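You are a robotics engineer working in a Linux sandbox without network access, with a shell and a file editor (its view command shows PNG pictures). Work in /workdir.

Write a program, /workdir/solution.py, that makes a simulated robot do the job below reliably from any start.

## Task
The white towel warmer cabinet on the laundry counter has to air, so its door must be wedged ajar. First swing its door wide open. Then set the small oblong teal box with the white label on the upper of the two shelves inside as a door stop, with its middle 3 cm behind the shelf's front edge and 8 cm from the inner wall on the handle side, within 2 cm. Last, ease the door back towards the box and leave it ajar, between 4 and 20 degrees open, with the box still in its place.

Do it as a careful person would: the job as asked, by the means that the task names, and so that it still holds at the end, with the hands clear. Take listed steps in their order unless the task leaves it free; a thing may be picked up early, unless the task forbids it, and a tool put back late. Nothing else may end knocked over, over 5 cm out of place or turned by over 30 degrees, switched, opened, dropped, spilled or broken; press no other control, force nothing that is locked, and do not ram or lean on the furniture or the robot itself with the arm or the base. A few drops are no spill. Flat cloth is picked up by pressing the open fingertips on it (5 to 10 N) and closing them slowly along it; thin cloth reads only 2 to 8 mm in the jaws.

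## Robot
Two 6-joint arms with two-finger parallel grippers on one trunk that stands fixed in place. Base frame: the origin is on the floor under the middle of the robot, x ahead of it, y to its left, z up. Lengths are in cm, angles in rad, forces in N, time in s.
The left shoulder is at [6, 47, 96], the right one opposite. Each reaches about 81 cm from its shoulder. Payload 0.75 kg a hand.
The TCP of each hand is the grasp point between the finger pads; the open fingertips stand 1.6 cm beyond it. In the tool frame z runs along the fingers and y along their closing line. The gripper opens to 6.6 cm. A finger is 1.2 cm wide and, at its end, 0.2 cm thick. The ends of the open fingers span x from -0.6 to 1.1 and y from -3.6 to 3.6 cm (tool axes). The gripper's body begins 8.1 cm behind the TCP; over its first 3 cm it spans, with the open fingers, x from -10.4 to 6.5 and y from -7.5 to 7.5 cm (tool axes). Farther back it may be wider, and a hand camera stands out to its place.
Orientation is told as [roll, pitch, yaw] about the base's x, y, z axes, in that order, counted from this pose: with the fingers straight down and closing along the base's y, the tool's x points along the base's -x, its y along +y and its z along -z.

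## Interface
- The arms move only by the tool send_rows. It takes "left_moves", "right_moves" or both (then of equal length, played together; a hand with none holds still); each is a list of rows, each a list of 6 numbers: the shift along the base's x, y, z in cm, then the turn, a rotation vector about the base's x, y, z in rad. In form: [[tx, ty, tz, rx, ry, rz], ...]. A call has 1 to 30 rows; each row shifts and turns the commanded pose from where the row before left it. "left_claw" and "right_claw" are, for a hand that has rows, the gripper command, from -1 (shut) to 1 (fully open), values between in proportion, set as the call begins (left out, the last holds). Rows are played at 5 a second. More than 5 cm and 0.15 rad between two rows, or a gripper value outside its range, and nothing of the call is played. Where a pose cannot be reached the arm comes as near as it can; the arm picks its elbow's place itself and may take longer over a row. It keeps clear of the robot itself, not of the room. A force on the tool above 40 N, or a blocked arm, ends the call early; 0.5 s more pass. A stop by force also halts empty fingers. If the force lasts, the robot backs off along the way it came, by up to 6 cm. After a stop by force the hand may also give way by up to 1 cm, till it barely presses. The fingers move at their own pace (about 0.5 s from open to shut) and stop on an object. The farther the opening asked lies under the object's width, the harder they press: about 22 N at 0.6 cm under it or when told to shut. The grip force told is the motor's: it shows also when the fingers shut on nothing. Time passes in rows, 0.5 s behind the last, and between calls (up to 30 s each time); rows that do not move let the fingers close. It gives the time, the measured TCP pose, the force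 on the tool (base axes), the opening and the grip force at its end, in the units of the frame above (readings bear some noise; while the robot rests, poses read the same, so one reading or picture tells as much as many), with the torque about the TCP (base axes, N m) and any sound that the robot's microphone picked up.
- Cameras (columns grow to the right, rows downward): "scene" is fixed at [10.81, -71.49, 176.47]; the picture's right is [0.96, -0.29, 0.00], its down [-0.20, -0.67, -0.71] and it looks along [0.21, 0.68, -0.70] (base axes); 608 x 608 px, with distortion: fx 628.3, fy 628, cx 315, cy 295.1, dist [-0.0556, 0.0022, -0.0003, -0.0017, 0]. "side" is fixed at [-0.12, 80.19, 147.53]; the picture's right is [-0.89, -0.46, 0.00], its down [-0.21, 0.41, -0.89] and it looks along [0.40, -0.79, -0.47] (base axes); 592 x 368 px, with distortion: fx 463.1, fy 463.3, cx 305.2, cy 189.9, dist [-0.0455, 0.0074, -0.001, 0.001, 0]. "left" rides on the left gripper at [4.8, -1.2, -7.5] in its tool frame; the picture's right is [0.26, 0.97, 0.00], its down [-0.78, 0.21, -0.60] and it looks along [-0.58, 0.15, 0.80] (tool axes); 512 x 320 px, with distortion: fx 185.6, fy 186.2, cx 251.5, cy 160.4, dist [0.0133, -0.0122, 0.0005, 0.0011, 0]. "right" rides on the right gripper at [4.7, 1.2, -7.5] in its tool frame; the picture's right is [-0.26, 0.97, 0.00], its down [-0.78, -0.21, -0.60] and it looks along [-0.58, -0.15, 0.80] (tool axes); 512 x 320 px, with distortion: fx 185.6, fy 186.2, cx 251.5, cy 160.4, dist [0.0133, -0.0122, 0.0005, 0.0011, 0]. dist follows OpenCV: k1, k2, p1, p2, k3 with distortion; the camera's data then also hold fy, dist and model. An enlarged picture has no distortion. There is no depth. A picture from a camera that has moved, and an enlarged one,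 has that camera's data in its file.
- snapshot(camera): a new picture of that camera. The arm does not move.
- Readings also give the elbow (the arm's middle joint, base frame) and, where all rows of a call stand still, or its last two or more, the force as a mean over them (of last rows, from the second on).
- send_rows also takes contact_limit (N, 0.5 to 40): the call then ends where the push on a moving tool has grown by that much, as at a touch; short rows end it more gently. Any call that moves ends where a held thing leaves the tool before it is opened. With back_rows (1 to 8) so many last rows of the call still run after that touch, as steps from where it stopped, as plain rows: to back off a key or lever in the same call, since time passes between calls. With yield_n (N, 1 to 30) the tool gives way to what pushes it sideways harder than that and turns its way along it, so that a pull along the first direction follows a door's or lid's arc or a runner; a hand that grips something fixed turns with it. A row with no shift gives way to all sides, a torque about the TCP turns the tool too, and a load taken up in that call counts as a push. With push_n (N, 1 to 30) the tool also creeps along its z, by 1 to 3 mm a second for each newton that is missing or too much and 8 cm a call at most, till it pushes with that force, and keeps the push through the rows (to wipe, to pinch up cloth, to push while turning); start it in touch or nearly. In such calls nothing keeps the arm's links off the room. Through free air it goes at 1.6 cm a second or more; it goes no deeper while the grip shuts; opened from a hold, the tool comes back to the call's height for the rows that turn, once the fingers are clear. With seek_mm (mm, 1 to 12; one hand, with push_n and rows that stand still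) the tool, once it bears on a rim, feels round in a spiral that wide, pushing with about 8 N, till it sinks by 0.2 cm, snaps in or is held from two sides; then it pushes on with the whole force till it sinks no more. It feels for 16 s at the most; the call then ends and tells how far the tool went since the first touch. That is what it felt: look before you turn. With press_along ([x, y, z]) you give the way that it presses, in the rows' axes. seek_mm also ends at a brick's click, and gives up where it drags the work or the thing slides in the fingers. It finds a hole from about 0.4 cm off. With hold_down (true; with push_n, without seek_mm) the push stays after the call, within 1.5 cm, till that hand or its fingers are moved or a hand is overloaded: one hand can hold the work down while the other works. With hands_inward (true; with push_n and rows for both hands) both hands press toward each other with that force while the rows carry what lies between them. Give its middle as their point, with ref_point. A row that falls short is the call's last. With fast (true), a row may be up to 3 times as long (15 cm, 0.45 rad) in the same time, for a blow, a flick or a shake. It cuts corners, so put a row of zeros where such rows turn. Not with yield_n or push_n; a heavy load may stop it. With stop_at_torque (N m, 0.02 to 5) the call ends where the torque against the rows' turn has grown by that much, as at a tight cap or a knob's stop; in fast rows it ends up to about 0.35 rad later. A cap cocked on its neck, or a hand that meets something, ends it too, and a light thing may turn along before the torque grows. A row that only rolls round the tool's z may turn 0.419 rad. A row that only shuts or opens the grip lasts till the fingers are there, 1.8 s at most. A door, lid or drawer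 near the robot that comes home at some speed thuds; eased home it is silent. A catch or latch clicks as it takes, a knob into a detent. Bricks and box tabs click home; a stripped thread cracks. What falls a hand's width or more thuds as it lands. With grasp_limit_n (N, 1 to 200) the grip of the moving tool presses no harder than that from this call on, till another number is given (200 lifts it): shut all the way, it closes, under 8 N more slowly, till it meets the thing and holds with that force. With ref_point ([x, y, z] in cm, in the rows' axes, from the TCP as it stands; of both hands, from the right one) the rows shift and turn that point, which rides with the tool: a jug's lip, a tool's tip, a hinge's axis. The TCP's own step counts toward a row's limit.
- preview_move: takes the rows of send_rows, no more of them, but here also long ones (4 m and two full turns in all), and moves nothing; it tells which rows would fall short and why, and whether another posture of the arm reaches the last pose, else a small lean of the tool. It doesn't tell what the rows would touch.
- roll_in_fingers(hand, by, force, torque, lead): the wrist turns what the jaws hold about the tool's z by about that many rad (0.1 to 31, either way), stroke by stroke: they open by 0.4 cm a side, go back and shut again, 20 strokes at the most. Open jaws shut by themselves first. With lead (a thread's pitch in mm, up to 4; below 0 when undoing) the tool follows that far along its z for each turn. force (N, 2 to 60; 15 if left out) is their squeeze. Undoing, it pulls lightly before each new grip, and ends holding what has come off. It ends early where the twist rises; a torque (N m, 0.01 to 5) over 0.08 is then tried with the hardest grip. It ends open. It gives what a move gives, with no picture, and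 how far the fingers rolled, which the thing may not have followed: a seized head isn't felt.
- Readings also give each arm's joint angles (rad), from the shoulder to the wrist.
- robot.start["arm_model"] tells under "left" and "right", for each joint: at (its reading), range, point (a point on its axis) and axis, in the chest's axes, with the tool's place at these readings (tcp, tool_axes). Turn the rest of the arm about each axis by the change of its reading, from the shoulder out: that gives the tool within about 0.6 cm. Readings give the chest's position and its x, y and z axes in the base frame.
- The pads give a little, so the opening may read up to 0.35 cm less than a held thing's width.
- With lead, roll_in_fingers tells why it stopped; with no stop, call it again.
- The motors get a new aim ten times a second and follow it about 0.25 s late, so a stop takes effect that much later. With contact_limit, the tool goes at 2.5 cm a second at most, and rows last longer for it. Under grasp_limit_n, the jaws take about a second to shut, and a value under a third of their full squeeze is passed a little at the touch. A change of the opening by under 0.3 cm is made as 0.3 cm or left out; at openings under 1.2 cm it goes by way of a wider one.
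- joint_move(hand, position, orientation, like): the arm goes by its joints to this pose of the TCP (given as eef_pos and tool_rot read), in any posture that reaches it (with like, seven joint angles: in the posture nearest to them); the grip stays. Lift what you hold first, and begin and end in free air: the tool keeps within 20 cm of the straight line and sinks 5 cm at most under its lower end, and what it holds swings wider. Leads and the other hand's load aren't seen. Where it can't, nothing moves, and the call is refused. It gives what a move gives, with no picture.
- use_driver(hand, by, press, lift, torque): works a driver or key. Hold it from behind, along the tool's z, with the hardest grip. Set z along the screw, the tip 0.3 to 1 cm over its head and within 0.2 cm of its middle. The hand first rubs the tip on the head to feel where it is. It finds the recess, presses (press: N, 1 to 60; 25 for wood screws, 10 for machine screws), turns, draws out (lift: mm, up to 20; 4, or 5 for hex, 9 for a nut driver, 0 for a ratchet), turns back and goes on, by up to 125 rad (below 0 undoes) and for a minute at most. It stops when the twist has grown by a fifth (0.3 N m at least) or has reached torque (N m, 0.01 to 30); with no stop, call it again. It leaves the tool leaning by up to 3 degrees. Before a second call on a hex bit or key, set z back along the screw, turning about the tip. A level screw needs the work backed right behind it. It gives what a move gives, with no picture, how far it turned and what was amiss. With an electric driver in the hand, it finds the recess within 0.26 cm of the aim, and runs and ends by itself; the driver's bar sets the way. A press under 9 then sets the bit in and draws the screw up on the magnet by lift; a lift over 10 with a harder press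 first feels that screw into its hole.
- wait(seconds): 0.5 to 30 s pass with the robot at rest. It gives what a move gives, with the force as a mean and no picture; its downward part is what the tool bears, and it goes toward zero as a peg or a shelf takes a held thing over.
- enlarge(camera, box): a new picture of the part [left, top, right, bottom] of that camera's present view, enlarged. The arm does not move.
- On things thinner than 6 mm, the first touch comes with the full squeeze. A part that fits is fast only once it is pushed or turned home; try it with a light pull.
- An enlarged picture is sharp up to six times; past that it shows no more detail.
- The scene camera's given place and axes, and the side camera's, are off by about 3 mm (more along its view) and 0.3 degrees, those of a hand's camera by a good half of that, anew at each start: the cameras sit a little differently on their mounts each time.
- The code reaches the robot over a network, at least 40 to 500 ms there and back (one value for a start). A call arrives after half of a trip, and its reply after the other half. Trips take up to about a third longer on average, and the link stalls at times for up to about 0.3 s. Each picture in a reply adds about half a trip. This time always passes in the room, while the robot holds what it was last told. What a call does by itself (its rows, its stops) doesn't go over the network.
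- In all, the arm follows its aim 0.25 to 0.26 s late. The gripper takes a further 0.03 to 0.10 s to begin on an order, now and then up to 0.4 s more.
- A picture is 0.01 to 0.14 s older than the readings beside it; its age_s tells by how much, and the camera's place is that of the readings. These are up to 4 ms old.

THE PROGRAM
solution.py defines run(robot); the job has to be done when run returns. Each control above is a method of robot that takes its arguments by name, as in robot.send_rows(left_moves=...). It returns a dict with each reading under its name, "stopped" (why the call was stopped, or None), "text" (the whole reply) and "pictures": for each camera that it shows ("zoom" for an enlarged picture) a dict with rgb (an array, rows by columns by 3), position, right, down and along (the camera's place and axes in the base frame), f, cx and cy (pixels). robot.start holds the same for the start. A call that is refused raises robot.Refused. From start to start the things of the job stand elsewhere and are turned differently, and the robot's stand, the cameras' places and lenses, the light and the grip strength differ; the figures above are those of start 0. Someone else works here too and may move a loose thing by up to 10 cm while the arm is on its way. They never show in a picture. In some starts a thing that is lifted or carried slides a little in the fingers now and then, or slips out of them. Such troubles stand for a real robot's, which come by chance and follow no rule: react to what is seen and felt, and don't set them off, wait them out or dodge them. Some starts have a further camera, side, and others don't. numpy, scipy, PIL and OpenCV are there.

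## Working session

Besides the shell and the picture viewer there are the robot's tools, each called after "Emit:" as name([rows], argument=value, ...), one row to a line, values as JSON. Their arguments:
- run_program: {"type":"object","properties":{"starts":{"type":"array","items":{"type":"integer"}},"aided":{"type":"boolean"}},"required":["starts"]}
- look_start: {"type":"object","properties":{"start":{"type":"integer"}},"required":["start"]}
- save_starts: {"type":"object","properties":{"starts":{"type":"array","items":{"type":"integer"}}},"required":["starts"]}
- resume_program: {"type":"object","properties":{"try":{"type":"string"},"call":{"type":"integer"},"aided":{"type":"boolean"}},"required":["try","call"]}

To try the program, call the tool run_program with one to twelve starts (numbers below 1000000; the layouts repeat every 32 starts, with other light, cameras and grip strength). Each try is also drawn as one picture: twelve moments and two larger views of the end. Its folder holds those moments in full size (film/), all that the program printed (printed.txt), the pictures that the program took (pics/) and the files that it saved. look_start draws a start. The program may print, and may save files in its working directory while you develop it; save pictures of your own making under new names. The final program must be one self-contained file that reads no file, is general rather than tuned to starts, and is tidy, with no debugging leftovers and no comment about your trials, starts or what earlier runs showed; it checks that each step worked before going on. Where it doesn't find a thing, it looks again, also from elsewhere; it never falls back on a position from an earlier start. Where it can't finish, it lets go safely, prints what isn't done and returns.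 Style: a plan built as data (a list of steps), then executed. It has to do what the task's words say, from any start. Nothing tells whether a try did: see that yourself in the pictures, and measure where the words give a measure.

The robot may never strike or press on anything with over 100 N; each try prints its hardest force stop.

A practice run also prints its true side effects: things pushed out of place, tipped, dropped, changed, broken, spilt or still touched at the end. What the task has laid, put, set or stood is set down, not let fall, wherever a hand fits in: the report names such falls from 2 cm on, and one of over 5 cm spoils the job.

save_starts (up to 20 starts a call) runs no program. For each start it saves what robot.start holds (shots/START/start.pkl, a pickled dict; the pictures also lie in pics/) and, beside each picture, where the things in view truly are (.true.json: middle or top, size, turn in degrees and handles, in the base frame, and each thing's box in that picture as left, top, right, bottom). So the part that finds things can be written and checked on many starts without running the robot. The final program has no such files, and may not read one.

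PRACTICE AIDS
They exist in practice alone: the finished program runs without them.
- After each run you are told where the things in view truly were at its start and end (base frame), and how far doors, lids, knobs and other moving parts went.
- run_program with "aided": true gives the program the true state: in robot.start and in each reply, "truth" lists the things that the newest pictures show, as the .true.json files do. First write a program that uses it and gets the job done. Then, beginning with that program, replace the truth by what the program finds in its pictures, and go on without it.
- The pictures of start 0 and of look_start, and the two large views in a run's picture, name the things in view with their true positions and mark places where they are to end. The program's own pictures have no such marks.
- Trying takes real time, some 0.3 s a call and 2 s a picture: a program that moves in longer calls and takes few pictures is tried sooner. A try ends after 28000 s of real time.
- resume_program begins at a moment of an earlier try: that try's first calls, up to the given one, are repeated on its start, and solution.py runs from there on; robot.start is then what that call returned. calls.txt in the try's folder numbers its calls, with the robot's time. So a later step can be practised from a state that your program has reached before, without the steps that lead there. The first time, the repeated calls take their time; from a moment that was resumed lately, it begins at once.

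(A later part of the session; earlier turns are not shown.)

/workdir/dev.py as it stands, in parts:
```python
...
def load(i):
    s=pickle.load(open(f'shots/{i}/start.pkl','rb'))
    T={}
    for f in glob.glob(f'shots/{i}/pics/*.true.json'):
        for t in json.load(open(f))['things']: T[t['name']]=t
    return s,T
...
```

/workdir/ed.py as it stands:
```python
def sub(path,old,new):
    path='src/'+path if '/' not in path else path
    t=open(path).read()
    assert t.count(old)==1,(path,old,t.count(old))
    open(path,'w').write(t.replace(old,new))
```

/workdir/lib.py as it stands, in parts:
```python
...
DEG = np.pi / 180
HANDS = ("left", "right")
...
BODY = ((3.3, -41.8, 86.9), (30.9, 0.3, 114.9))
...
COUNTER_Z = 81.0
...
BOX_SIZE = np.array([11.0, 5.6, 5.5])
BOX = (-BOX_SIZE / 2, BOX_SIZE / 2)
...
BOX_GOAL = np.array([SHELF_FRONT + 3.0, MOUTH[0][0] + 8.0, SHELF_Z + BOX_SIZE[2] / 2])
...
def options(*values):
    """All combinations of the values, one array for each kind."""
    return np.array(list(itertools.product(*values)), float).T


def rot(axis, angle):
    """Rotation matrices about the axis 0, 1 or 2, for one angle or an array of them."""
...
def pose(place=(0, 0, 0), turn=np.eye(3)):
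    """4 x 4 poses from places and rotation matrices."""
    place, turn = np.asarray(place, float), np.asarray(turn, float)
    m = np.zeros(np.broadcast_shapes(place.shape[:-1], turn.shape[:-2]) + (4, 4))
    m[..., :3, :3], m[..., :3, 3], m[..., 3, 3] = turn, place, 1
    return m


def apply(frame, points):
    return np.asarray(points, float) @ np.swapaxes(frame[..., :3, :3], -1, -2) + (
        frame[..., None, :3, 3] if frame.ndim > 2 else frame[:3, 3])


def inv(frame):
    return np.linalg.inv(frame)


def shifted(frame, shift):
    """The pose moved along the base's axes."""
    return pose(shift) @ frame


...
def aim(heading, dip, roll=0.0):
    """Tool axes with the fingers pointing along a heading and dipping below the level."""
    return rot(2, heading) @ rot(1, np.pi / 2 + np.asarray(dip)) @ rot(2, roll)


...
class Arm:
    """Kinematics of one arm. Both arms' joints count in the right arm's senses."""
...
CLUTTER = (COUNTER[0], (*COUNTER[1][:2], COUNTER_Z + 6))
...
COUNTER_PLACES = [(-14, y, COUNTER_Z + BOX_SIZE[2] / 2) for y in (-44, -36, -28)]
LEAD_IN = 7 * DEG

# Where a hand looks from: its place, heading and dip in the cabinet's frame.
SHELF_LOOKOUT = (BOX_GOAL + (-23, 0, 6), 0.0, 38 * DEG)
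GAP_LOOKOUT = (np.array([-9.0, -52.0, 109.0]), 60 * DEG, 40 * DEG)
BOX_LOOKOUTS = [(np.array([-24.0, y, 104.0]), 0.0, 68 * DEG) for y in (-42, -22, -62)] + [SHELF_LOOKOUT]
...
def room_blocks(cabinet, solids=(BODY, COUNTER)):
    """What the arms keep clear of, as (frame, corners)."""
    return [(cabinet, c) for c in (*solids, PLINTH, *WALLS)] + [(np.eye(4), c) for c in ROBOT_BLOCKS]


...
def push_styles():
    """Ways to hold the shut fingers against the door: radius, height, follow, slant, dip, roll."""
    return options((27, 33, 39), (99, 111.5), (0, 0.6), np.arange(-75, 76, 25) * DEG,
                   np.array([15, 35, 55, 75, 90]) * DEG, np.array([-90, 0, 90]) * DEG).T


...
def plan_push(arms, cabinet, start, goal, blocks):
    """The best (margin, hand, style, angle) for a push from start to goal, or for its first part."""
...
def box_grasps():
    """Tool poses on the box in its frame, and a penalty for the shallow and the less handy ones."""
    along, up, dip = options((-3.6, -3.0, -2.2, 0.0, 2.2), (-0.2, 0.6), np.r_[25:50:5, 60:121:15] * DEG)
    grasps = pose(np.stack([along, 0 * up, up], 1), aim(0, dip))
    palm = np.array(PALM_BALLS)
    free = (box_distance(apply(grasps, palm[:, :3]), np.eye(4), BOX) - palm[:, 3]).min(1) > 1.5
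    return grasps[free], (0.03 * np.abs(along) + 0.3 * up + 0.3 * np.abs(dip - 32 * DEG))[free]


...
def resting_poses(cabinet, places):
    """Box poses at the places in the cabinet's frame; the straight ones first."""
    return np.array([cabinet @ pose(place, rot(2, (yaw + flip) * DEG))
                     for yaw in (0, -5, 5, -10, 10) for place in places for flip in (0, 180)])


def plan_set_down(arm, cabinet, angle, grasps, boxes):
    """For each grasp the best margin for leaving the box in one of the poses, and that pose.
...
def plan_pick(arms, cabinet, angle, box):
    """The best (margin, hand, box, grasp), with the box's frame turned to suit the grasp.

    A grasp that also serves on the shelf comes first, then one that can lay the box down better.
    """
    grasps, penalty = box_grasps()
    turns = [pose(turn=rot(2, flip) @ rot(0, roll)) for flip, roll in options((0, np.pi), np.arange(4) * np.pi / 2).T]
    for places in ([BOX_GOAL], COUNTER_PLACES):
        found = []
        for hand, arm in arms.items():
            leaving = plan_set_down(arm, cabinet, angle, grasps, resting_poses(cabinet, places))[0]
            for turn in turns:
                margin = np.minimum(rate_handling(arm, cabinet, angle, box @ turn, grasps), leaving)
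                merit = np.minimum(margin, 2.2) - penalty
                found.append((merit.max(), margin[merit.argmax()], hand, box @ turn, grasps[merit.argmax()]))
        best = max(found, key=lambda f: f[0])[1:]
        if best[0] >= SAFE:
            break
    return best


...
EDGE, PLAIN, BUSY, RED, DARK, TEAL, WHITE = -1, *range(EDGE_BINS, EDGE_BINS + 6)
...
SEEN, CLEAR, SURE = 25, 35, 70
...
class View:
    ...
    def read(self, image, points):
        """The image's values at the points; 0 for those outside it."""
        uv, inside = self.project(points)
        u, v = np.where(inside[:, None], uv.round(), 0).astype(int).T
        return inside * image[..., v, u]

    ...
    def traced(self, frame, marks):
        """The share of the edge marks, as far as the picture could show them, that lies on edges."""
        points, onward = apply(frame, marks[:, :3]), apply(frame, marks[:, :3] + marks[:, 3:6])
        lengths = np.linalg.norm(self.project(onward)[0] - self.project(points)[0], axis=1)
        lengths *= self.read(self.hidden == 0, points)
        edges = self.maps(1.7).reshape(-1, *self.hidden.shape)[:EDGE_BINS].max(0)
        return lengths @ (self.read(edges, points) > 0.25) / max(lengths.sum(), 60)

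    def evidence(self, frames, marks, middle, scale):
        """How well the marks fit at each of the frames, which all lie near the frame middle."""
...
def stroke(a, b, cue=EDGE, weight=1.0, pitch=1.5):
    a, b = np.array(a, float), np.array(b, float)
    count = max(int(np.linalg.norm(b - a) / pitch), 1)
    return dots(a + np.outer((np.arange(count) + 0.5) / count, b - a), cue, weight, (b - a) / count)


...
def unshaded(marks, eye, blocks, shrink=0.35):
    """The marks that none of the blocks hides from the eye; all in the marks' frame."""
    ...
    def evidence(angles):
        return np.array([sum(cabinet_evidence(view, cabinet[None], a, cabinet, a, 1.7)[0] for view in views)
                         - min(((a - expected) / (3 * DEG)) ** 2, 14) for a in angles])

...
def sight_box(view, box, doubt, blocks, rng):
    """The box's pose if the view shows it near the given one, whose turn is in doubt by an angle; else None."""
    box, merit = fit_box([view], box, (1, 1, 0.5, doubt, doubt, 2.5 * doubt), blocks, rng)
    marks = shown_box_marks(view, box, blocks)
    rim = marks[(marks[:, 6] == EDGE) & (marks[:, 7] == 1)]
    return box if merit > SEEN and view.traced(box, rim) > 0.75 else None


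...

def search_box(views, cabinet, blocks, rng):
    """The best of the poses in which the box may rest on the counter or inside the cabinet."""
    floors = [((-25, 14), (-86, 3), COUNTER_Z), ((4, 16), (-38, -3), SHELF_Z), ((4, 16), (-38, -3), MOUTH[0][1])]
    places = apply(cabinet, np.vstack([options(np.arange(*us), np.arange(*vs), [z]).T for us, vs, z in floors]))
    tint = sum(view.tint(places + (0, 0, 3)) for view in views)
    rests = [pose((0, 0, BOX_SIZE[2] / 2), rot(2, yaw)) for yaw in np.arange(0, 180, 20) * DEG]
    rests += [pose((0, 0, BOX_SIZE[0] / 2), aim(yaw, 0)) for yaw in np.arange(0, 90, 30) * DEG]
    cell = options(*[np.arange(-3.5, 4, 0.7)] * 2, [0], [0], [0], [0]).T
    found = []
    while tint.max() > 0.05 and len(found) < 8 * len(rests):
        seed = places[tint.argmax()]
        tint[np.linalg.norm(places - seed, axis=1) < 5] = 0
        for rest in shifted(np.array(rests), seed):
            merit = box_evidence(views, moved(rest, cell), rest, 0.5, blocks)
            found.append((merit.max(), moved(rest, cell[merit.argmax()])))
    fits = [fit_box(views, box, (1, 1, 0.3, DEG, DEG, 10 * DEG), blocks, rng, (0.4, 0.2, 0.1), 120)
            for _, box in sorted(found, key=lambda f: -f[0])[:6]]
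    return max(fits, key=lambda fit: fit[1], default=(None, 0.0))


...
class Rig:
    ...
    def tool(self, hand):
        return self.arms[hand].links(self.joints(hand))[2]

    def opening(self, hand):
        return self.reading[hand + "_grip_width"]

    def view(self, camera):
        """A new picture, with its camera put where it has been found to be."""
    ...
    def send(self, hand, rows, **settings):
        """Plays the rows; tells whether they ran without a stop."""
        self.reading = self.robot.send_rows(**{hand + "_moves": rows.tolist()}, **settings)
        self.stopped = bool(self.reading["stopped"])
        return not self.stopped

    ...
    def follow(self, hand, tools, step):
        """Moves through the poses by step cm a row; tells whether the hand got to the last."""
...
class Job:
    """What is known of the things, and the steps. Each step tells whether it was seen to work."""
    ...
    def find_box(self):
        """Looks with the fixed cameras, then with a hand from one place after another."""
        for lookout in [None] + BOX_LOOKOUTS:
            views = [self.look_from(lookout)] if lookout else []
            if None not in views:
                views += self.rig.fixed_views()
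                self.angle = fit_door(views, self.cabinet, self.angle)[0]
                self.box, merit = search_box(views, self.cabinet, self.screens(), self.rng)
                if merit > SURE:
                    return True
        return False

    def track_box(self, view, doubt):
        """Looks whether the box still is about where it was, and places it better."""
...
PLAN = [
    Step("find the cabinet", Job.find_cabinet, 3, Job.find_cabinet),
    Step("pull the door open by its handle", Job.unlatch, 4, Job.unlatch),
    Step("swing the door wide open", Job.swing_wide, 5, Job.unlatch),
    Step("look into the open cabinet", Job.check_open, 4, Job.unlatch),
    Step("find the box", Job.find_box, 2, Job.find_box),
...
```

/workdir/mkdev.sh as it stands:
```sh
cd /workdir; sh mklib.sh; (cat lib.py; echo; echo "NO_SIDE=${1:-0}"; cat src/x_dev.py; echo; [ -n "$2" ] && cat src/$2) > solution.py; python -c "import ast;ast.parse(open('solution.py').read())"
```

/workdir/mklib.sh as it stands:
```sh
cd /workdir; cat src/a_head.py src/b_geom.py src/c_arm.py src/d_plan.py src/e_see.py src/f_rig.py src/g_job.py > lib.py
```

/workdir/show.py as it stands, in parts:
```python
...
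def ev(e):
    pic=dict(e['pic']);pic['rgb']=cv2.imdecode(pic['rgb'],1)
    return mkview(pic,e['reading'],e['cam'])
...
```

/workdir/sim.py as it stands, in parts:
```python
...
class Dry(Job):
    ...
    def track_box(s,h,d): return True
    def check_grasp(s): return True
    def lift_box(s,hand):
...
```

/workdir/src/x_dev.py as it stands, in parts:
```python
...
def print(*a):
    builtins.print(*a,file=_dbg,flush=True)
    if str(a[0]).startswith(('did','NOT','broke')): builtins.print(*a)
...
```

```bash
cd /workdir && sed -i 's/def check_grasp(s): return True/def check_grasp(s): return s.hand is not None/' sim.py && cat > q2.py <<'E'
import lib,dev,sys
from lib import *
start=dev.load(0)[0]
arms={h:Arm(h,start) for h in HANDS}
def styles(R):
    return lambda: options(R, (99, 111.5), (0, 0.6), np.arange(-75, 76, 25) * DEG,
                   np.array([15, 35, 55, 75, 90]) * DEG, np.array([-90, 0, 90]) * DEG).T
for R in ((27,33,39),(27,33,37.5),(27,32,37),(27,33,36)):
    lib.push_styles=styles(R);print('R',R)
    for xy in ((59.9,44.8),(64.9,44.8),(59.9,19.8),(64.9,14.8)):
        cab=pose((*xy,0));bl=room_blocks(cab,(BODY,CLUTTER));out=[]
        for a,g in ((60,96),(96,11)):
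            a*=DEG;g*=DEG
            for _ in range(3):
                m,h,s,e=plan_push(arms,cab,a,g,bl);out.append('%s %.1f r%.0f z%.0f f%.1f %s >%.0f'%(h[0],m,*s[:3],(s[3:]/DEG).round().astype(int),e/DEG));a=e
                if e==g: break
        print('  ',xy,' | '.join(out))
E
python q2.py
```

```text
R (27, 33, 39)
   (59.9, 44.8) l 3.5 r39 z112 f0.6 [ 50  90 -90] >96 | l 2.3 r39 z112 f0.6 [ 0 55  0] >11
   (64.9, 44.8) l 3.8 r39 z112 f0.6 [75 15  0] >96 | l 3.2 r39 z112 f0.6 [  0  35 -90] >11
   (59.9, 19.8) r 4.0 r33 z112 f0.6 [50 15 90] >96 | l 3.5 r39 z112 f0.0 [25 15  0] >37 | r 3.5 r39 z112 f0.0 [-75  15   0] >11
   (64.9, 14.8) r 4.0 r33 z112 f0.6 [50 15  0] >96 | l 3.5 r39 z112 f0.0 [25 15  0] >37 | r 3.6 r33 z112 f0.6 [-75  35   0] >11
R (27, 33, 37.5)
   (59.9, 44.8) l 3.5 r38 z112 f0.0 [ 25  90 -90] >96 | l 2.6 r38 z112 f0.6 [ 0 35  0] >11
   (64.9, 44.8) l 3.5 r38 z112 f0.0 [ 25  90 -90] >96 | l 3.0 r38 z112 f0.6 [ 0 35  0] >11
   (59.9, 19.8) r 4.0 r33 z112 f0.6 [50 15 90] >96 | l 3.0 r38 z112 f0.0 [ 0 35 90] >37 | r 3.5 r38 z112 f0.6 [-75  15   0] >11
   (64.9, 14.8) r 4.0 r33 z112 f0.6 [50 15  0] >96 | l 3.2 r38 z112 f0.0 [ 0 35 90] >57 | r 3.5 r38 z112 f0.6 [-75  15   0] >11
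R (27, 32, 37)
   (59.9, 44.8) l 3.5 r37 z112 f0.0 [ 25  90 -90] >96 | l 2.5 r37 z112 f0.6 [ 0 35  0] >11
   (64.9, 44.8) l 3.5 r37 z112 f0.0 [ 25  90 -90] >96 | l 2.8 r37 z112 f0.6 [ 0 35  0] >11
   (59.9, 19.8) r 3.9 r32 z112 f0.6 [50 15 90] >96 | l 2.7 r37 z112 f0.6 [50 35 90] >44 | r 3.5 r37 z112 f0.6 [-75  15   0] >11
   (64.9, 14.8) r 3.8 r32 z112 f0.6 [50 15  0] >96 | l 3.0 r37 z112 f0.0 [ 0 35 90] >44 | r 3.2 r27 z112 f0.6 [-75  15   0] >11
R (27, 33, 36)
   (59.9, 44.8) l 3.4 r36 z112 f0.0 [ 25  90 -90] >96 | l 2.0 r36 z112 f0.6 [ 0 15  0] >63 | l 4.0 r33 z112 f0.6 [ 0 35  0] >11
   (64.9, 44.8) l 3.4 r36 z112 f0.0 [ 25  90 -90] >96 | l 1.8 r36 z112 f0.6 [ 0 35  0] >11
   (59.9, 19.8) r 4.0 r33 z112 f0.6 [50 15 90] >96 | l 1.9 r36 z112 f0.6 [50 35 90] >44 | r 3.4 r36 z112 f0.0 [-75  15   0] >11
   (64.9, 14.8) r 4.0 r33 z112 f0.6 [50 15  0] >96 | l 2.0 r36 z112 f0.0 [ 0 35 90] >44 | r 3.2 r27 z112 f0.6 [-75  15   0] >11
```

```bash
cd /workdir && python - <<'E'
from ed import sub
sub('d_plan.py','options((27, 33, 39), (99','options((27, 33, 37.5), (99')
sub('e_see.py','view.traced(box, rim) > 0.75','view.traced(box, rim) > 0.66')
E
sh mklib.sh && cp lib.py solution.py && cat > q3.py <<'E'
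import sys,glob,pickle
from show import *
TURNS=pose(turn=[rot(0,r)@rot(2,f) for r,f in options(np.arange(4)*np.pi/2,(0,np.pi)).T])
stripe=stroke((-5.5,-2.3,2.3),(-5.5,2.3,2.3),RED,1.0,0.45)
def merits(views,box,scale):
    def red(view,frame):
        mk=unshaded(stripe,apply(inv(frame),view.frame[:3,3]),[(np.eye(4),BOX)])
        return view.evidence(frame[None],mk,frame,scale)[0]
    return np.array([[red(v,f) for v in views] for f in box@TURNS])
np.set_printoptions(suppress=True,linewidth=200,precision=1)
for run in sys.argv[1:]:
    L=load(run);groups={}
    for e in L:
        for kind,vf,fr,a,m in e['fits']:
            if kind=='box' and m>70 and (e['cam'] not in HANDS or any(x[0]=='cab' and x[4]!=e['fits'][0][4] for x in e['fits'])): groups.setdefault(m,[]).append((e,vf,fr))
    for m,g in groups.items():
        if all(e['cam'] in HANDS for e,_,_ in g): continue
        views=[]
        for e,vf,fr in g:
            v=ev(e)[0];v.frame=vf;views.append(v)
        M=merits(views,fr,1.2);tot=M.sum(1);k=tot.argmax();b=fr@TURNS[k];t=g[-1][0]['truth'].get('slide box')
        print(run[5:],'#%d'%g[0][0]['n'],[e['cam'] for e,_,_ in g],'best %.1f'%tot[k],M[k],'second %.1f'%np.sort(tot)[-2],'x',b[:3,0],'z',b[:3,2],'true',t and (t['yaw'],t['tilt']))
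E
python q3.py runs/029_* runs/027_start2021 runs/022_start2 runs/022_start0 runs/022_start3 2>&1 | cut -c1-170
```

```text
029_start4000 #35 ['scene', 'side'] best 0.0 [0. 0.] second -0.1 x [-1.  0.  0.] z [-0. -1.  0.] true (-90.0, 0)
029_start4001 #36 ['scene', 'side'] best -0.1 [-0.1  0. ] second -0.2 x [-1. -0.  0.] z [-0.  0. -1.] true (-90.0, 0)
029_start4002 #35 ['scene', 'side'] best -0.1 [-0.1  0. ] second -0.1 x [-1. -0.  0.] z [-0.  1.  0.] true (-90.0, 0)
029_start4003 #36 ['scene', 'side'] best 0.0 [0. 0.] second -0.1 x [-1. -0.  0.] z [-0.  0. -1.] true (-90.0, 0)
029_start4004 #36 ['scene', 'side'] best -0.2 [-0.1 -0.1] second -0.3 x [-1.  0.  0.] z [-0.  0. -1.] true (-90.0, 0)
029_start4005 #35 ['scene', 'side'] best -0.2 [-0.1 -0.1] second -1.0 x [-1.  0.  0.] z [-0. -0. -1.] true (-90.0, 0)
029_start4006 #35 ['scene', 'side'] best 0.0 [0. 0.] second -0.1 x [-1. -0.  0.] z [-0.  0. -1.] true (-90.0, 0)
029_start4007 #38 ['left', 'scene', 'side'] best -0.1 [ 0.  -0.1  0. ] second -0.3 x [-1. -0.  0.] z [-0. -0. -1.] true (-90.0, 0)
029_start4007 #46 ['scene', 'side'] best -0.1 [-0.1  0. ] second -0.2 x [-1.  0.  0.] z [-0. -0. -1.] true (-91.0, 0)
029_start4008 #35 ['scene', 'side'] best -0.1 [-0.1  0. ] second -0.2 x [-1.  0.  0.] z [-0. -1. -0.] true (-90.0, 0)
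029_start4009 #35 ['scene', 'side'] best -0.1 [ 0.  -0.1] second -1.0 x [-1.  0.  0.] z [-0. -0. -1.] true (-90.0, 0)
029_start4010 #35 ['scene', 'side'] best -0.1 [-0.1  0. ] second -0.1 x [-1. -0.  0.] z [-0.  1.  0.] true (-90.0, 0)
029_start4011 #36 ['scene', 'side'] best 0.0 [0. 0.] second -0.1 x [-1. -0.  0.] z [-0.  0. -1.] true (-90.0, 0)
027_start2021 #38 ['left', 'scene', 'side'] best 0.0 [0. 0. 0.] second -0.1 x [-1.  0. -0.] z [ 0. -0. -1.] true (-90.0, 0)
027_start2021 #65 ['scene', 'side'] best 0.0 [ 0.6 -0.6] second -0.1 x [ 0. -0. -1.] z [ 1. -0.  0.] true (-91.0, 90)
022_start2 #35 ['scene', 'side'] best 0.0 [0. 0.] second -0.1 x [-1. -0.  0.] z [-0.  0. -1.] true (-90.0, 0)
022_start2 #54 ['scene', 'side'] best -0.1 [ 0.  -0.1] second -0.1 x [-0. -0.  1.] z [-0.  1.  0.] true (-89.0, 90)
022_start0 #35 ['scene', 'side'] best -0.1 [ 0.  -0.1] second -0.5 x [-1.  0.  0.] z [-0. -0. -1.] true (-90.0, 0)
022_start0 #70 ['scene', 'side'] best -0.2 [-0.1 -0.1] second -1.1 x [-1. -0.  0.] z [-0.  0. -1.] true (-90.0, 0)
022_start0 #89 ['scene', 'side'] best -0.3 [-0.1 -0.2] second -1.1 x [-1.  -0.2  0. ] z [-0.  0. -1.] true (-78.0, 0)
022_start0 #109 ['scene', 'side'] best -0.2 [-0.1 -0.1] second -1.0 x [-1. -0.  0.] z [-0.  0. -1.] true (-90.0, 0)
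022_start3 #37 ['scene', 'side'] best 0.7 [0.  0.7] second 0.0 x [ 1.  0. -0.] z [ 0. -0.  1.] true (-90.0, 0)
022_start3 #56 ['scene', 'side'] best 0.1 [0.  0.1] second 0.0 x [ 1.  0. -0.] z [ 0. -0.  1.] true (-89.0, 0)
022_start3 #80 ['scene', 'side'] best 0.0 [0. 0.] second -0.1 x [-1. -0.  0.] z [-0.  1. -0.] true (-90.0, 0)
022_start3 #100 ['scene', 'side'] best 0.0 [0. 0.] second -0.1 x [-1.   0.1  0. ] z [ 0.1  1.  -0. ] true (-95.0, 0)
```

```bash
cd /workdir && cat > q3.py <<'E'
import sys,glob,pickle
from show import *
TURNS=pose(turn=[rot(0,r)@rot(2,f) for r,f in options(np.arange(4)*np.pi/2,(0,np.pi)).T])
def red(view,frame):
    eye=apply(inv(frame),view.frame[:3,3]);sl=(-5.5-eye[0])/np.linalg.norm(eye)
    if sl<0.15: return 0
    im=np.log((view.rgb[...,0]+20)/(view.rgb[...,1]+20))
    pts=apply(frame,options([-5.5],np.linspace(-1.8,1.8,7),np.arange(0.9,2.8,0.2)).T)
    vals=np.median(view.read(im*(view.hidden==0),pts).reshape(7,-1),0)
    return vals[3:].max()-vals[:2].mean()
np.set_printoptions(suppress=True,linewidth=200,precision=2)
for run in sys.argv[1:]:
    L=load(run);groups={}
    for e in L:
        for kind,vf,fr,a,m in e['fits']:
            if kind=='box' and m>70: groups.setdefault(m,[]).append((e,vf,fr))
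    for m,g in groups.items():
        if all(e['cam'] in HANDS for e,_,_ in g): continue
        views=[]
        for e,vf,fr in g:
            v=ev(e)[0];v.frame=vf;views.append(v)
        M=np.array([[red(v,f) for v in views] for f in fr@TURNS]);tot=M.max(1);k=tot.argmax();b=fr@TURNS[k];t=g[-1][0]['truth'].get('slide box')
        print(run[5:],'#%d'%g[0][0]['n'],''.join(e['cam'][:2] for e,_,_ in g),'best %.2f'%tot[k],M[k],'second %.2f'%np.sort(tot)[-2],'x',b[:3,0].round().astype(int),'z',b[:3,2].round().astype(int),'true',t and (t['yaw'],t['tilt']))
E
python q3.py runs/029_* runs/027_* runs/022_* runs/023_*  2>&1 | cut -c1-170
```

```text
029_start4000 #35 scsi best 0.03 [0.01 0.03] second 0.02 x [1 0 0] z [0 0 1] true (-90.0, 0)
029_start4001 #36 scsi best 0.10 [0.08 0.1 ] second 0.03 x [1 0 0] z [0 0 1] true (-90.0, 0)
029_start4002 #35 scsi best 0.08 [0.08 0.05] second 0.01 x [1 0 0] z [0 0 1] true (-90.0, 0)
029_start4003 #36 scsi best 0.21 [0.08 0.21] second 0.02 x [1 0 0] z [0 0 1] true (-90.0, 0)
029_start4004 #36 scsi best 0.07 [0.   0.07] second 0.00 x [1 0 0] z [0 0 1] true (-90.0, 0)
029_start4005 #35 scsi best 0.05 [0.05 0.05] second 0.02 x [1 0 0] z [0 0 1] true (-90.0, 0)
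029_start4006 #35 scsi best 0.38 [0.09 0.38] second 0.03 x [1 0 0] z [0 0 1] true (-90.0, 0)
029_start4007 #38 lescsi best 0.21 [0.21 0.   0.06] second 0.02 x [1 0 0] z [0 0 1] true (-90.0, 0)
029_start4007 #46 scsi best 0.08 [0.   0.08] second 0.01 x [1 0 0] z [ 0 -1  0] true (-91.0, 0)
029_start4008 #35 scsi best 0.17 [0.   0.17] second 0.03 x [1 0 0] z [0 0 1] true (-90.0, 0)
029_start4009 #35 scsi best 0.27 [0.27 0.08] second 0.02 x [1 0 0] z [0 0 1] true (-90.0, 0)
029_start4010 #35 scsi best 0.36 [0.01 0.36] second 0.02 x [1 0 0] z [0 0 1] true (-90.0, 0)
029_start4011 #36 scsi best 0.39 [0.09 0.39] second 0.04 x [1 0 0] z [0 0 1] true (-90.0, 0)
027_start2018 #35 scsi best 0.18 [0.07 0.18] second 0.02 x [1 0 0] z [0 0 1] true (-90.0, 0)
027_start2018 #68 scsi best 0.08 [0.02 0.08] second 0.07 x [1 0 0] z [ 0  0 -1] true (-90.0, 0)
027_start2018 #102 scsi best 0.09 [0.09 0.  ] second 0.08 x [1 0 0] z [0 0 1] true (-87.0, 0)
027_start2018 #124 scsi best 0.16 [0.08 0.16] second 0.02 x [1 0 0] z [0 0 1] true (-89.0, 0)
027_start2018 #132 scsi best 0.17 [0.08 0.17] second 0.02 x [1 0 0] z [0 0 1] true (-88.0, 0)
027_start2021 #38 lescsi best 0.23 [0.23 0.   0.08] second 0.08 x [1 0 0] z [0 0 1] true (-90.0, 0)
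027_start2021 #65 scsi best 0.48 [0.48 0.04] second 0.00 x [ 0  0 -1] z [1 0 0] true (-91.0, 90)
027_start2024 #39 lescsi best 0.18 [0.18 0.   0.05] second 0.02 x [1 0 0] z [0 0 1] true (-90.0, 0)
027_start2024 #47 scsi best 0.05 [0.05 0.  ] second 0.02 x [1 0 0] z [0 0 1] true (-90.0, 0)
027_start2024 #80 scsi best 0.03 [0.03 0.  ] second 0.01 x [1 0 0] z [0 0 1] true (-89.0, 0)
027_start2027 #35 scsi best 0.19 [0.   0.19] second 0.02 x [1 0 0] z [0 0 1] true (-90.0, 0)
027_start2027 #60 scsi best 0.10 [0.  0.1] second 0.02 x [1 0 0] z [0 1 0] true (-90.0, 0)
027_start2033 #37 scsi best 0.15 [0.06 0.15] second 0.02 x [1 0 0] z [0 0 1] true (-90.0, 0)
027_start2033 #72 scsi best 0.17 [0.07 0.17] second 0.02 x [1 0 0] z [0 0 1] true (-89.0, 0)
027_start2033 #79 scsi best 0.21 [0.09 0.21] second 0.02 x [1 0 0] z [0 0 1] true (-91.0, 0)
027_start2038 #35 scsi best 0.24 [0.01 0.24] second 0.03 x [1 0 0] z [0 0 1] true (-90.0, 0)
022_start0 #35 scsi best 0.05 [0.   0.05] second 0.02 x [1 0 0] z [0 0 1] true (-90.0, 0)
022_start0 #70 scsi best 0.17 [0.15 0.17] second 0.08 x [1 0 0] z [ 0  0 -1] true (-90.0, 0)
022_start0 #89 scsi best 0.05 [ 0.05 -0.01] second 0.03 x [1 0 0] z [0 0 1] true (-78.0, 0)
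022_start0 #109 scsi best 0.11 [0.01 0.11] second 0.02 x [1 0 0] z [0 0 1] true (-90.0, 0)
022_start1 #36 scsi best 0.10 [0.1  0.03] second 0.02 x [1 0 0] z [0 0 1] true (-90.0, 0)
022_start1 #43 scsi best 0.09 [0.09 0.02] second 0.02 x [1 0 0] z [0 0 1] true (-92.0, 0)
022_start2 #35 scsi best 0.13 [0.   0.13] second 0.01 x [1 0 0] z [0 0 1] true (-90.0, 0)
022_start2 #54 scsi best 0.36 [0.36 0.09] second 0.01 x [ 0  0 -1] z [1 0 0] true (-89.0, 90)
022_start3 #37 scsi best 0.23 [0.   0.23] second 0.05 x [1 0 0] z [0 0 1] true (-90.0, 0)
022_start3 #56 scsi best 0.20 [0.  0.2] second 0.04 x [1 0 0] z [0 0 1] true (-89.0, 0)
022_start3 #80 scsi best 0.17 [0.   0.17] second 0.04 x [1 0 0] z [0 0 1] true (-90.0, 0)
022_start3 #100 scsi best 0.16 [0.   0.16] second 0.04 x [1 0 0] z [0 0 1] true (-95.0, 0)
022_start7 #35 scsi best 0.13 [0.09 0.13] second 0.02 x [1 0 0] z [0 0 1] true (-90.0, 0)
022_start8 #35 scsi best 0.11 [0.02 0.11] second 0.02 x [1 0 0] z [0 0 1] true (-90.0, 0)
022_start8 #42 scsi best 0.13 [0.01 0.13] second 0.07 x [1 0 0] z [0 0 1] true (-86.0, 0)
022_start8 #69 scsi best 0.02 [0.   0.02] second 0.00 x [1 0 0] z [ 0  0 -1] true (-83.0, 0)
022_start8 #99 lescsi best 0.05 [0.   0.05 0.01] second 0.01 x [ 1 -1  0] z [1 1 0] true (59.0, 0)
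022_start8 #105 lescsi best 0.06 [0.   0.06 0.01] second 0.00 x [ 1 -1  0] z [1 1 0] true (59.0, 0)
022_start8 #111 lescsi best 0.06 [0.   0.06 0.01] second 0.00 x [ 1 -1  0] z [1 1 0] true (59.0, 0)
022_start8 #117 lescsi best 0.06 [0.   0.06 0.01] second 0.00 x [ 1 -1  0] z [1 1 0] true (59.0, 0)
022_start8 #123 lescsi best 0.06 [0.   0.06 0.01] second 0.00 x [ 1 -1  0] z [1 1 0] true (59.0, 0)
022_start8 #129 lescsi best 0.06 [0.   0.06 0.01] second 0.00 x [ 1 -1  0] z [1 1 0] true (59.0, 0)
022_start8 #135 lescsi best 0.06 [0.   0.06 0.01] second 0.00 x [ 1 -1  0] z [1 1 0] true (59.0, 0)
023_start2016 #36 scsi best 0.16 [0.   0.16] second 0.00 x [1 0 0] z [0 0 1] true (-90.0, 0)
023_start2017 #36 scsi best 0.08 [-0.01  0.08] second 0.02 x [1 0 0] z [0 0 1] true (-90.0, 0)
023_start2018 #35 scsi best 0.19 [0.07 0.19] second 0.02 x [1 0 0] z [0 0 1] true (-90.0, 0)
023_start2019 #36 scsi best 0.04 [0.04 0.02] second 0.01 x [1 0 0] z [0 0 1] true (-90.0, 0)
023_start2020 #36 scsi best 0.12 [0.12 0.03] second 0.01 x [1 0 0] z [0 0 1] true (-90.0, 0)
023_start2021 #38 lescsi best 0.23 [0.23 0.   0.06] second 0.07 x [1 0 0] z [0 0 1] true (-90.0, 0)
023_start2021 #46 scsi best 0.06 [0.02 0.06] second 0.01 x [1 0 0] z [0 0 1] true (-89.0, 0)
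023_start2022 #36 scsi best 0.41 [0.19 0.41] second 0.03 x [1 0 0] z [0 0 1] true (-90.0, 0)
023_start2023 #35 scsi best 0.22 [0.02 0.22] second 0.02 x [1 0 0] z [0 0 1] true (-90.0, 0)
023_start2024 #39 lescsi best 0.19 [0.19 0.   0.05] second 0.01 x [1 0 0] z [0 0 1] true (-90.0, 0)
023_start2025 #35 scsi best 0.01 [0.   0.01] second 0.00 x [1 0 0] z [ 0  0 -1] true (-90.0, 0)
023_start2025 #42 scsi best 0.01 [0.   0.01] second 0.01 x [1 0 0] z [ 0 -1  0] true (-88.0, 0)
023_start2025 #66 scsi best 0.03 [0.   0.03] second 0.02 x [1 0 0] z [0 1 0] true (-87.0, 0)
023_start2026 #35 scsi best 0.12 [0.05 0.12] second 0.02 x [1 0 0] z [0 0 1] true (-90.0, 0)
023_start2027 #35 scsi best 0.19 [0.   0.19] second 0.02 x [1 0 0] z [0 0 1] true (-90.0, 0)
```

```bash
cd /workdir && python - <<'E'
from ed import sub
sub('d_plan.py','''LEAD_IN = 7 * DEG
''','''LEAD_IN = 7 * DEG

# The turns that leave the box's shape as it is; the first two keep its top up.
BOX_TURNS = pose(turn=[rot(0, roll) @ rot(2, flip) for roll, flip in options(np.arange(4) * np.pi / 2, (0, np.pi)).T])
''')
sub('d_plan.py','np.r_[25:50:5, 60:121:15] * DEG','np.r_[-12, 0, 25:50:5, 60:121:15] * DEG')
sub('d_plan.py','''    A grasp that also serves on the shelf comes first, then one that can lay the box down better.
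    """
    grasps, penalty = box_grasps()
    turns = [pose(turn=rot(2, flip) @ rot(0, roll)) for flip, roll in options((0, np.pi), np.arange(4) * np.pi / 2).T]
    for places in ([BOX_GOAL], COUNTER_PLACES):
''','''    Grasps that will set the box down top up come first. Of these, one that also serves on the
    shelf comes before one that can only lay the box down better.
    """
    grasps, penalty = box_grasps()
    for turns, places in itertools.product((BOX_TURNS[:2], BOX_TURNS), ([BOX_GOAL], COUNTER_PLACES)):
''')
sub('e_see.py','''def search_box(views''','''def turn_to_top(views, box):
    """For a box that stands on its end, the frame whose z points to the red stripe that tops its label."""
    band = options([-BOX_SIZE[0] / 2], np.arange(-1.8, 2, 0.6), np.arange(1.5, 2.8, 0.2)).T

    def redness(view, frame):
        red = np.log((view.rgb[..., 0] + 20) / (view.rgb[..., 1] + 20)) * (view.hidden == 0)
        return np.median(view.read(red, apply(frame, band)).reshape(7, -1), 0).max()

    return max(box @ BOX_TURNS[::2], key=lambda frame: sum(redness(view, frame) for view in views))


def search_box(views''')
sub('g_job.py','''                if merit > SURE:
                    return True
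''','''                if merit > SURE:
                    if abs(self.box[2, 0]) > 0.7:
                        self.box = turn_to_top(views, self.box)
                    return True
''')
E
sh mklib.sh && awk 'length>120' lib.py && cat > q4.py <<'E'
import lib,dev,sys,time
from lib import *
start=dev.load(0)[0]
arms={h:Arm(h,start) for h in HANDS}
for xy in ((59.9,44.8),(64.9,44.8),(59.9,19.8),(64.9,14.8)):
    cab=pose((*xy,0));print(xy)
    for uv in ((-19,-44),(-14,-47),(-9,-41),(-5,-34)):
        out=[]
        for yaw in (0,25,-25,90,180,-90):
            box=cab@pose((*uv,COUNTER_Z+5.5),aim(yaw*DEG,0));t=time.time()
            m,h,b,g=plan_pick(arms,cab,96*DEG,box)
            ms=plan_set_down(arms[h],cab,96*DEG,g[None],resting_poses(cab,[BOX_GOAL]))[0][0]
            out.append('%4d:%s %.1f/%.1f %s d%3.0f a%.1f'%(yaw,h[0],m,ms,'UP' if b[:3,2]@box[:3,2]>.9 else '--',np.arctan2(-g[2,2],g[0,2])/DEG,g[0,3]))
        print('  ',uv,' |'.join(out),'%.1fs'%(time.time()-t))
E
python q4.py
```

```text
(59.9, 44.8)
   (-19, -44)    0:l 2.3/2.3 UP d-12 a-2.2 |  25:l 2.5/2.5 -- d 30 a-3.0 | -25:l 2.3/2.3 UP d-12 a-2.2 |  90:l 2.5/2.5 UP d 30 a-3.0 | 180:l 2.5/2.5 UP d 30 a-3.0 | -90:l 2.3/2.3 UP d-12 a-2.2 0.1s
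   (-14, -47)    0:l 2.5/2.5 -- d 30 a-3.0 |  25:l 2.3/2.3 -- d 35 a-3.6 | -25:l 2.5/2.5 -- d 30 a-3.0 |  90:l 2.5/2.5 UP d 30 a-3.0 | 180:l 2.5/2.5 UP d 30 a-3.0 | -90:r 2.9/-2.2 UP d 45 a0.0 0.7s
   (-9, -41)    0:l 2.5/2.5 -- d 30 a-3.0 |  25:l 2.5/2.5 -- d 30 a-3.0 | -25:l 2.5/2.5 -- d 30 a-3.0 |  90:l 2.5/2.5 UP d 30 a-3.0 | 180:l 2.5/2.5 UP d 30 a-3.0 | -90:r 2.5/-2.2 UP d 45 a0.0 0.7s
   (-5, -34)    0:l 2.5/2.5 -- d 30 a-3.0 |  25:l 2.5/2.5 -- d 30 a-3.0 | -25:l 1.9/2.3 -- d 35 a-3.6 |  90:l 2.5/2.5 -- d 30 a-3.0 | 180:l 2.5/2.5 UP d 30 a-3.0 | -90:l 2.5/2.5 -- d 30 a-3.0 0.8s
(64.9, 44.8)
   (-19, -44)    0:l 2.6/2.6 -- d 30 a-3.6 |  25:l 2.5/2.6 -- d 30 a-3.6 | -25:l 2.3/2.3 UP d-12 a-2.2 |  90:l 2.6/2.6 UP d 30 a-3.6 | 180:l 2.6/2.6 UP d 30 a-3.6 | -90:r 2.9/-2.2 UP d 45 a0.0 0.6s
   (-14, -47)    0:l 1.7/2.2 -- d 35 a-3.6 |  25:l 2.2/2.6 -- d 30 a-3.6 | -25:l 2.4/2.6 -- d 30 a-3.6 |  90:l 1.7/2.2 UP d 35 a-3.6 | 180:l 2.5/-2.2 UP d 45 a0.0 | -90:r 2.9/-2.2 UP d 45 a0.0 0.6s
   (-9, -41)    0:l 2.0/2.0 -- d 35 a-3.6 |  25:l 2.6/2.6 -- d 30 a-3.6 | -25:l 2.0/2.2 -- d 30 a-3.0 |  90:l 2.7/-2.2 UP d 45 a0.0 | 180:l 2.0/2.0 UP d 35 a-3.6 | -90:r 1.2/-2.2 UP d 75 a-3.6 0.5s
   (-5, -34)    0:l 2.6/2.6 -- d 30 a-3.6 |  25:l 2.6/2.6 -- d 30 a-3.6 | -25:l 2.7/-2.2 -- d 45 a0.0 |  90:l 2.6/2.6 -- d 30 a-3.6 | 180:l 2.6/2.6 UP d 30 a-3.6 | -90:l 2.6/2.6 -- d 30 a-3.6 0.7s
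(59.9, 19.8)
   (-19, -44)    0:r 2.6/2.6 UP d 25 a-3.0 |  25:r 2.2/2.2 UP d 25 a-2.2 | -25:r 2.5/2.5 UP d 30 a-3.0 |  90:r 2.5/2.5 UP d 30 a-3.0 | 180:r 2.5/2.5 UP d 30 a-3.0 | -90:r 2.5/2.5 UP d 30 a-3.0 0.1s
   (-14, -47)    0:r 2.3/2.3 UP d -0 a-2.2 |  25:r 2.3/2.3 UP d -0 a-2.2 | -25:r 2.4/2.5 UP d 30 a-3.0 |  90:r 2.5/2.5 UP d 30 a-3.0 | 180:r 2.5/2.5 UP d 30 a-3.0 | -90:r 2.5/2.5 UP d 30 a-3.0 0.1s
   (-9, -41)    0:r 2.3/2.3 UP d-12 a-2.2 |  25:r 2.3/2.3 UP d-12 a-2.2 | -25:r 2.1/2.3 UP d -0 a-2.2 |  90:r 2.3/2.3 UP d -0 a-2.2 | 180:r 2.5/2.5 UP d 30 a-3.0 | -90:r 2.5/2.5 UP d 30 a-3.0 0.1s
   (-5, -34)    0:r 1.2/2.9 UP d-12 a-3.6 |  25:r 1.3/2.9 UP d-12 a-3.6 | -25:r 2.5/2.5 -- d 30 a-3.0 |  90:r 2.5/2.5 -- d 30 a-3.0 | 180:r 2.5/2.5 UP d 30 a-3.0 | -90:r 2.5/2.5 -- d 30 a-3.0 0.8s
(64.9, 14.8)
   (-19, -44)    0:r 2.3/2.3 UP d -0 a-2.2 |  25:r 2.3/2.3 UP d -0 a-2.2 | -25:r 2.5/2.5 UP d 30 a-3.0 |  90:r 2.5/2.5 UP d 30 a-3.0 | 180:r 2.5/2.5 UP d 30 a-3.0 | -90:r 2.5/2.5 UP d 30 a-3.0 0.1s
   (-14, -47)    0:r 2.3/2.3 UP d -0 a-2.2 |  25:r 2.3/2.3 UP d -0 a-2.2 | -25:r 2.3/2.3 UP d -0 a-2.2 |  90:r 2.5/2.5 UP d 30 a-3.0 | 180:r 2.5/2.5 UP d 30 a-3.0 | -90:r 2.5/2.5 UP d 30 a-3.0 0.1s
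   (-9, -41)    0:r 2.3/2.3 UP d-12 a-2.2 |  25:r 2.3/2.3 UP d-12 a-2.2 | -25:r 2.1/2.3 UP d -0 a-2.2 |  90:r 2.3/2.3 UP d -0 a-2.2 | 180:r 2.5/2.5 UP d 30 a-3.0 | -90:r 2.5/2.5 UP d 30 a-3.0 0.1s
   (-5, -34)    0:r 1.2/2.9 UP d-12 a-3.6 |  25:r 1.3/2.9 UP d-12 a-3.6 | -25:r 2.5/2.5 -- d 30 a-3.0 |  90:r 2.5/2.5 -- d 30 a-3.0 | 180:r 2.5/2.5 UP d 30 a-3.0 | -90:r 2.5/2.5 -- d 30 a-3.0 0.7s
```

```bash
cd /workdir && python - <<'E'
from ed import sub
sub('d_plan.py','np.r_[-12, 0, 25:50:5, 60:121:15] * DEG','np.r_[-30:1:10, 25:50:5, 60:121:15] * DEG')
E
sh mklib.sh && awk 'length>120' lib.py && python q4.py | cut -c1-110
```

```text
(59.9, 44.8)
   (-19, -44)    0:l 2.3/2.3 UP d-10 a-2.2 |  25:l 2.5/2.5 UP d-30 a-3.0 | -25:l 2.3/2.3 UP d-10 a-2.2 |  90:l
   (-14, -47)    0:l 2.5/2.5 UP d-30 a-3.0 |  25:l 2.3/2.3 -- d 35 a-3.6 | -25:l 2.2/2.2 UP d-20 a-2.2 |  90:l
   (-9, -41)    0:l 2.2/2.2 UP d-20 a-2.2 |  25:l 2.5/2.5 -- d 30 a-3.0 | -25:l 2.2/2.2 UP d-20 a-2.2 |  90:l 
   (-5, -34)    0:l 2.2/2.2 UP d-20 a-2.2 |  25:l 2.5/2.5 UP d-30 a-3.0 | -25:l 2.2/2.2 UP d-20 a-2.2 |  90:l 
(64.9, 44.8)
   (-19, -44)    0:l 2.2/2.2 UP d-20 a-2.2 |  25:l 2.5/2.6 -- d 30 a-3.6 | -25:l 2.2/2.2 UP d-20 a-2.2 |  90:l
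   (-14, -47)    0:l 1.7/2.2 -- d 35 a-3.6 |  25:l 2.2/2.6 -- d 30 a-3.6 | -25:l 2.3/2.3 UP d-30 a-2.2 |  90:l
   (-9, -41)    0:l 2.0/2.0 -- d 35 a-3.6 |  25:l 2.6/2.6 -- d 30 a-3.6 | -25:l 2.3/2.3 UP d-30 a-2.2 |  90:l 
   (-5, -34)    0:l 2.3/2.3 UP d-30 a-2.2 |  25:l 2.6/2.6 -- d 30 a-3.6 | -25:l 2.3/2.3 UP d-30 a-2.2 |  90:l 
(59.9, 19.8)
   (-19, -44)    0:r 2.6/2.6 UP d 25 a-3.0 |  25:r 2.2/2.2 UP d 25 a-2.2 | -25:r 2.5/2.5 UP d 30 a-3.0 |  90:r
   (-14, -47)    0:r 2.3/2.3 UP d -0 a-2.2 |  25:r 2.3/2.3 UP d -0 a-2.2 | -25:r 2.4/2.5 UP d 30 a-3.0 |  90:r
   (-9, -41)    0:r 2.3/2.3 UP d-10 a-2.2 |  25:r 2.3/2.3 UP d-10 a-2.2 | -25:r 2.3/2.3 UP d-10 a-2.2 |  90:r 
   (-5, -34)    0:r 2.2/2.2 UP d-20 a-2.2 |  25:r 2.2/2.2 UP d-20 a-2.2 | -25:r 2.2/2.2 UP d-20 a-2.2 |  90:r 
(64.9, 14.8)
   (-19, -44)    0:r 2.3/2.3 UP d -0 a-2.2 |  25:r 2.3/2.3 UP d -0 a-2.2 | -25:r 2.5/2.5 UP d 30 a-3.0 |  90:r
   (-14, -47)    0:r 2.3/2.3 UP d -0 a-2.2 |  25:r 2.3/2.3 UP d -0 a-2.2 | -25:r 2.3/2.3 UP d -0 a-2.2 |  90:r
   (-9, -41)    0:r 2.3/2.3 UP d-10 a-2.2 |  25:r 2.3/2.3 UP d-10 a-2.2 | -25:r 2.3/2.3 UP d-10 a-2.2 |  90:r 
   (-5, -34)    0:r 2.2/2.2 UP d-20 a-2.2 |  25:r 2.2/2.2 UP d-20 a-2.2 | -25:r 2.2/2.2 UP d-20 a-2.2 |  90:r 
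```

```bash
cd /workdir && cat > src/x_end.py <<'E'
def hook(spy,J):
    state=dict(left=1)
    place0=Job.place_box
    def place(s):
        rig,h=s.rig,s.hand;box=s.box
        if state['left']>0 and box[2,3]<90:
            state['left']-=1
            rig.follow(h,[shifted(box@s.grasp,(1,0,8.5))],1.0)
            rig.send(h,np.zeros((8,6)),grasp_limit_n=2.5);rig.send(h,np.zeros((6,6)),grasp_limit_n=200)
            rig.view(h)
            print('HOOK',rig.tool(h)[:3,3].round(1),spy.truth.get('slide box')['centre'],spy.truth.get('slide box')['tilt'],rig.opening(h))
        return place0(s)
    PLAN[6]=PLAN[6]._replace(act=place)
E
sh mkdev.sh 0 x_end.py
```

```text
(no output)
```

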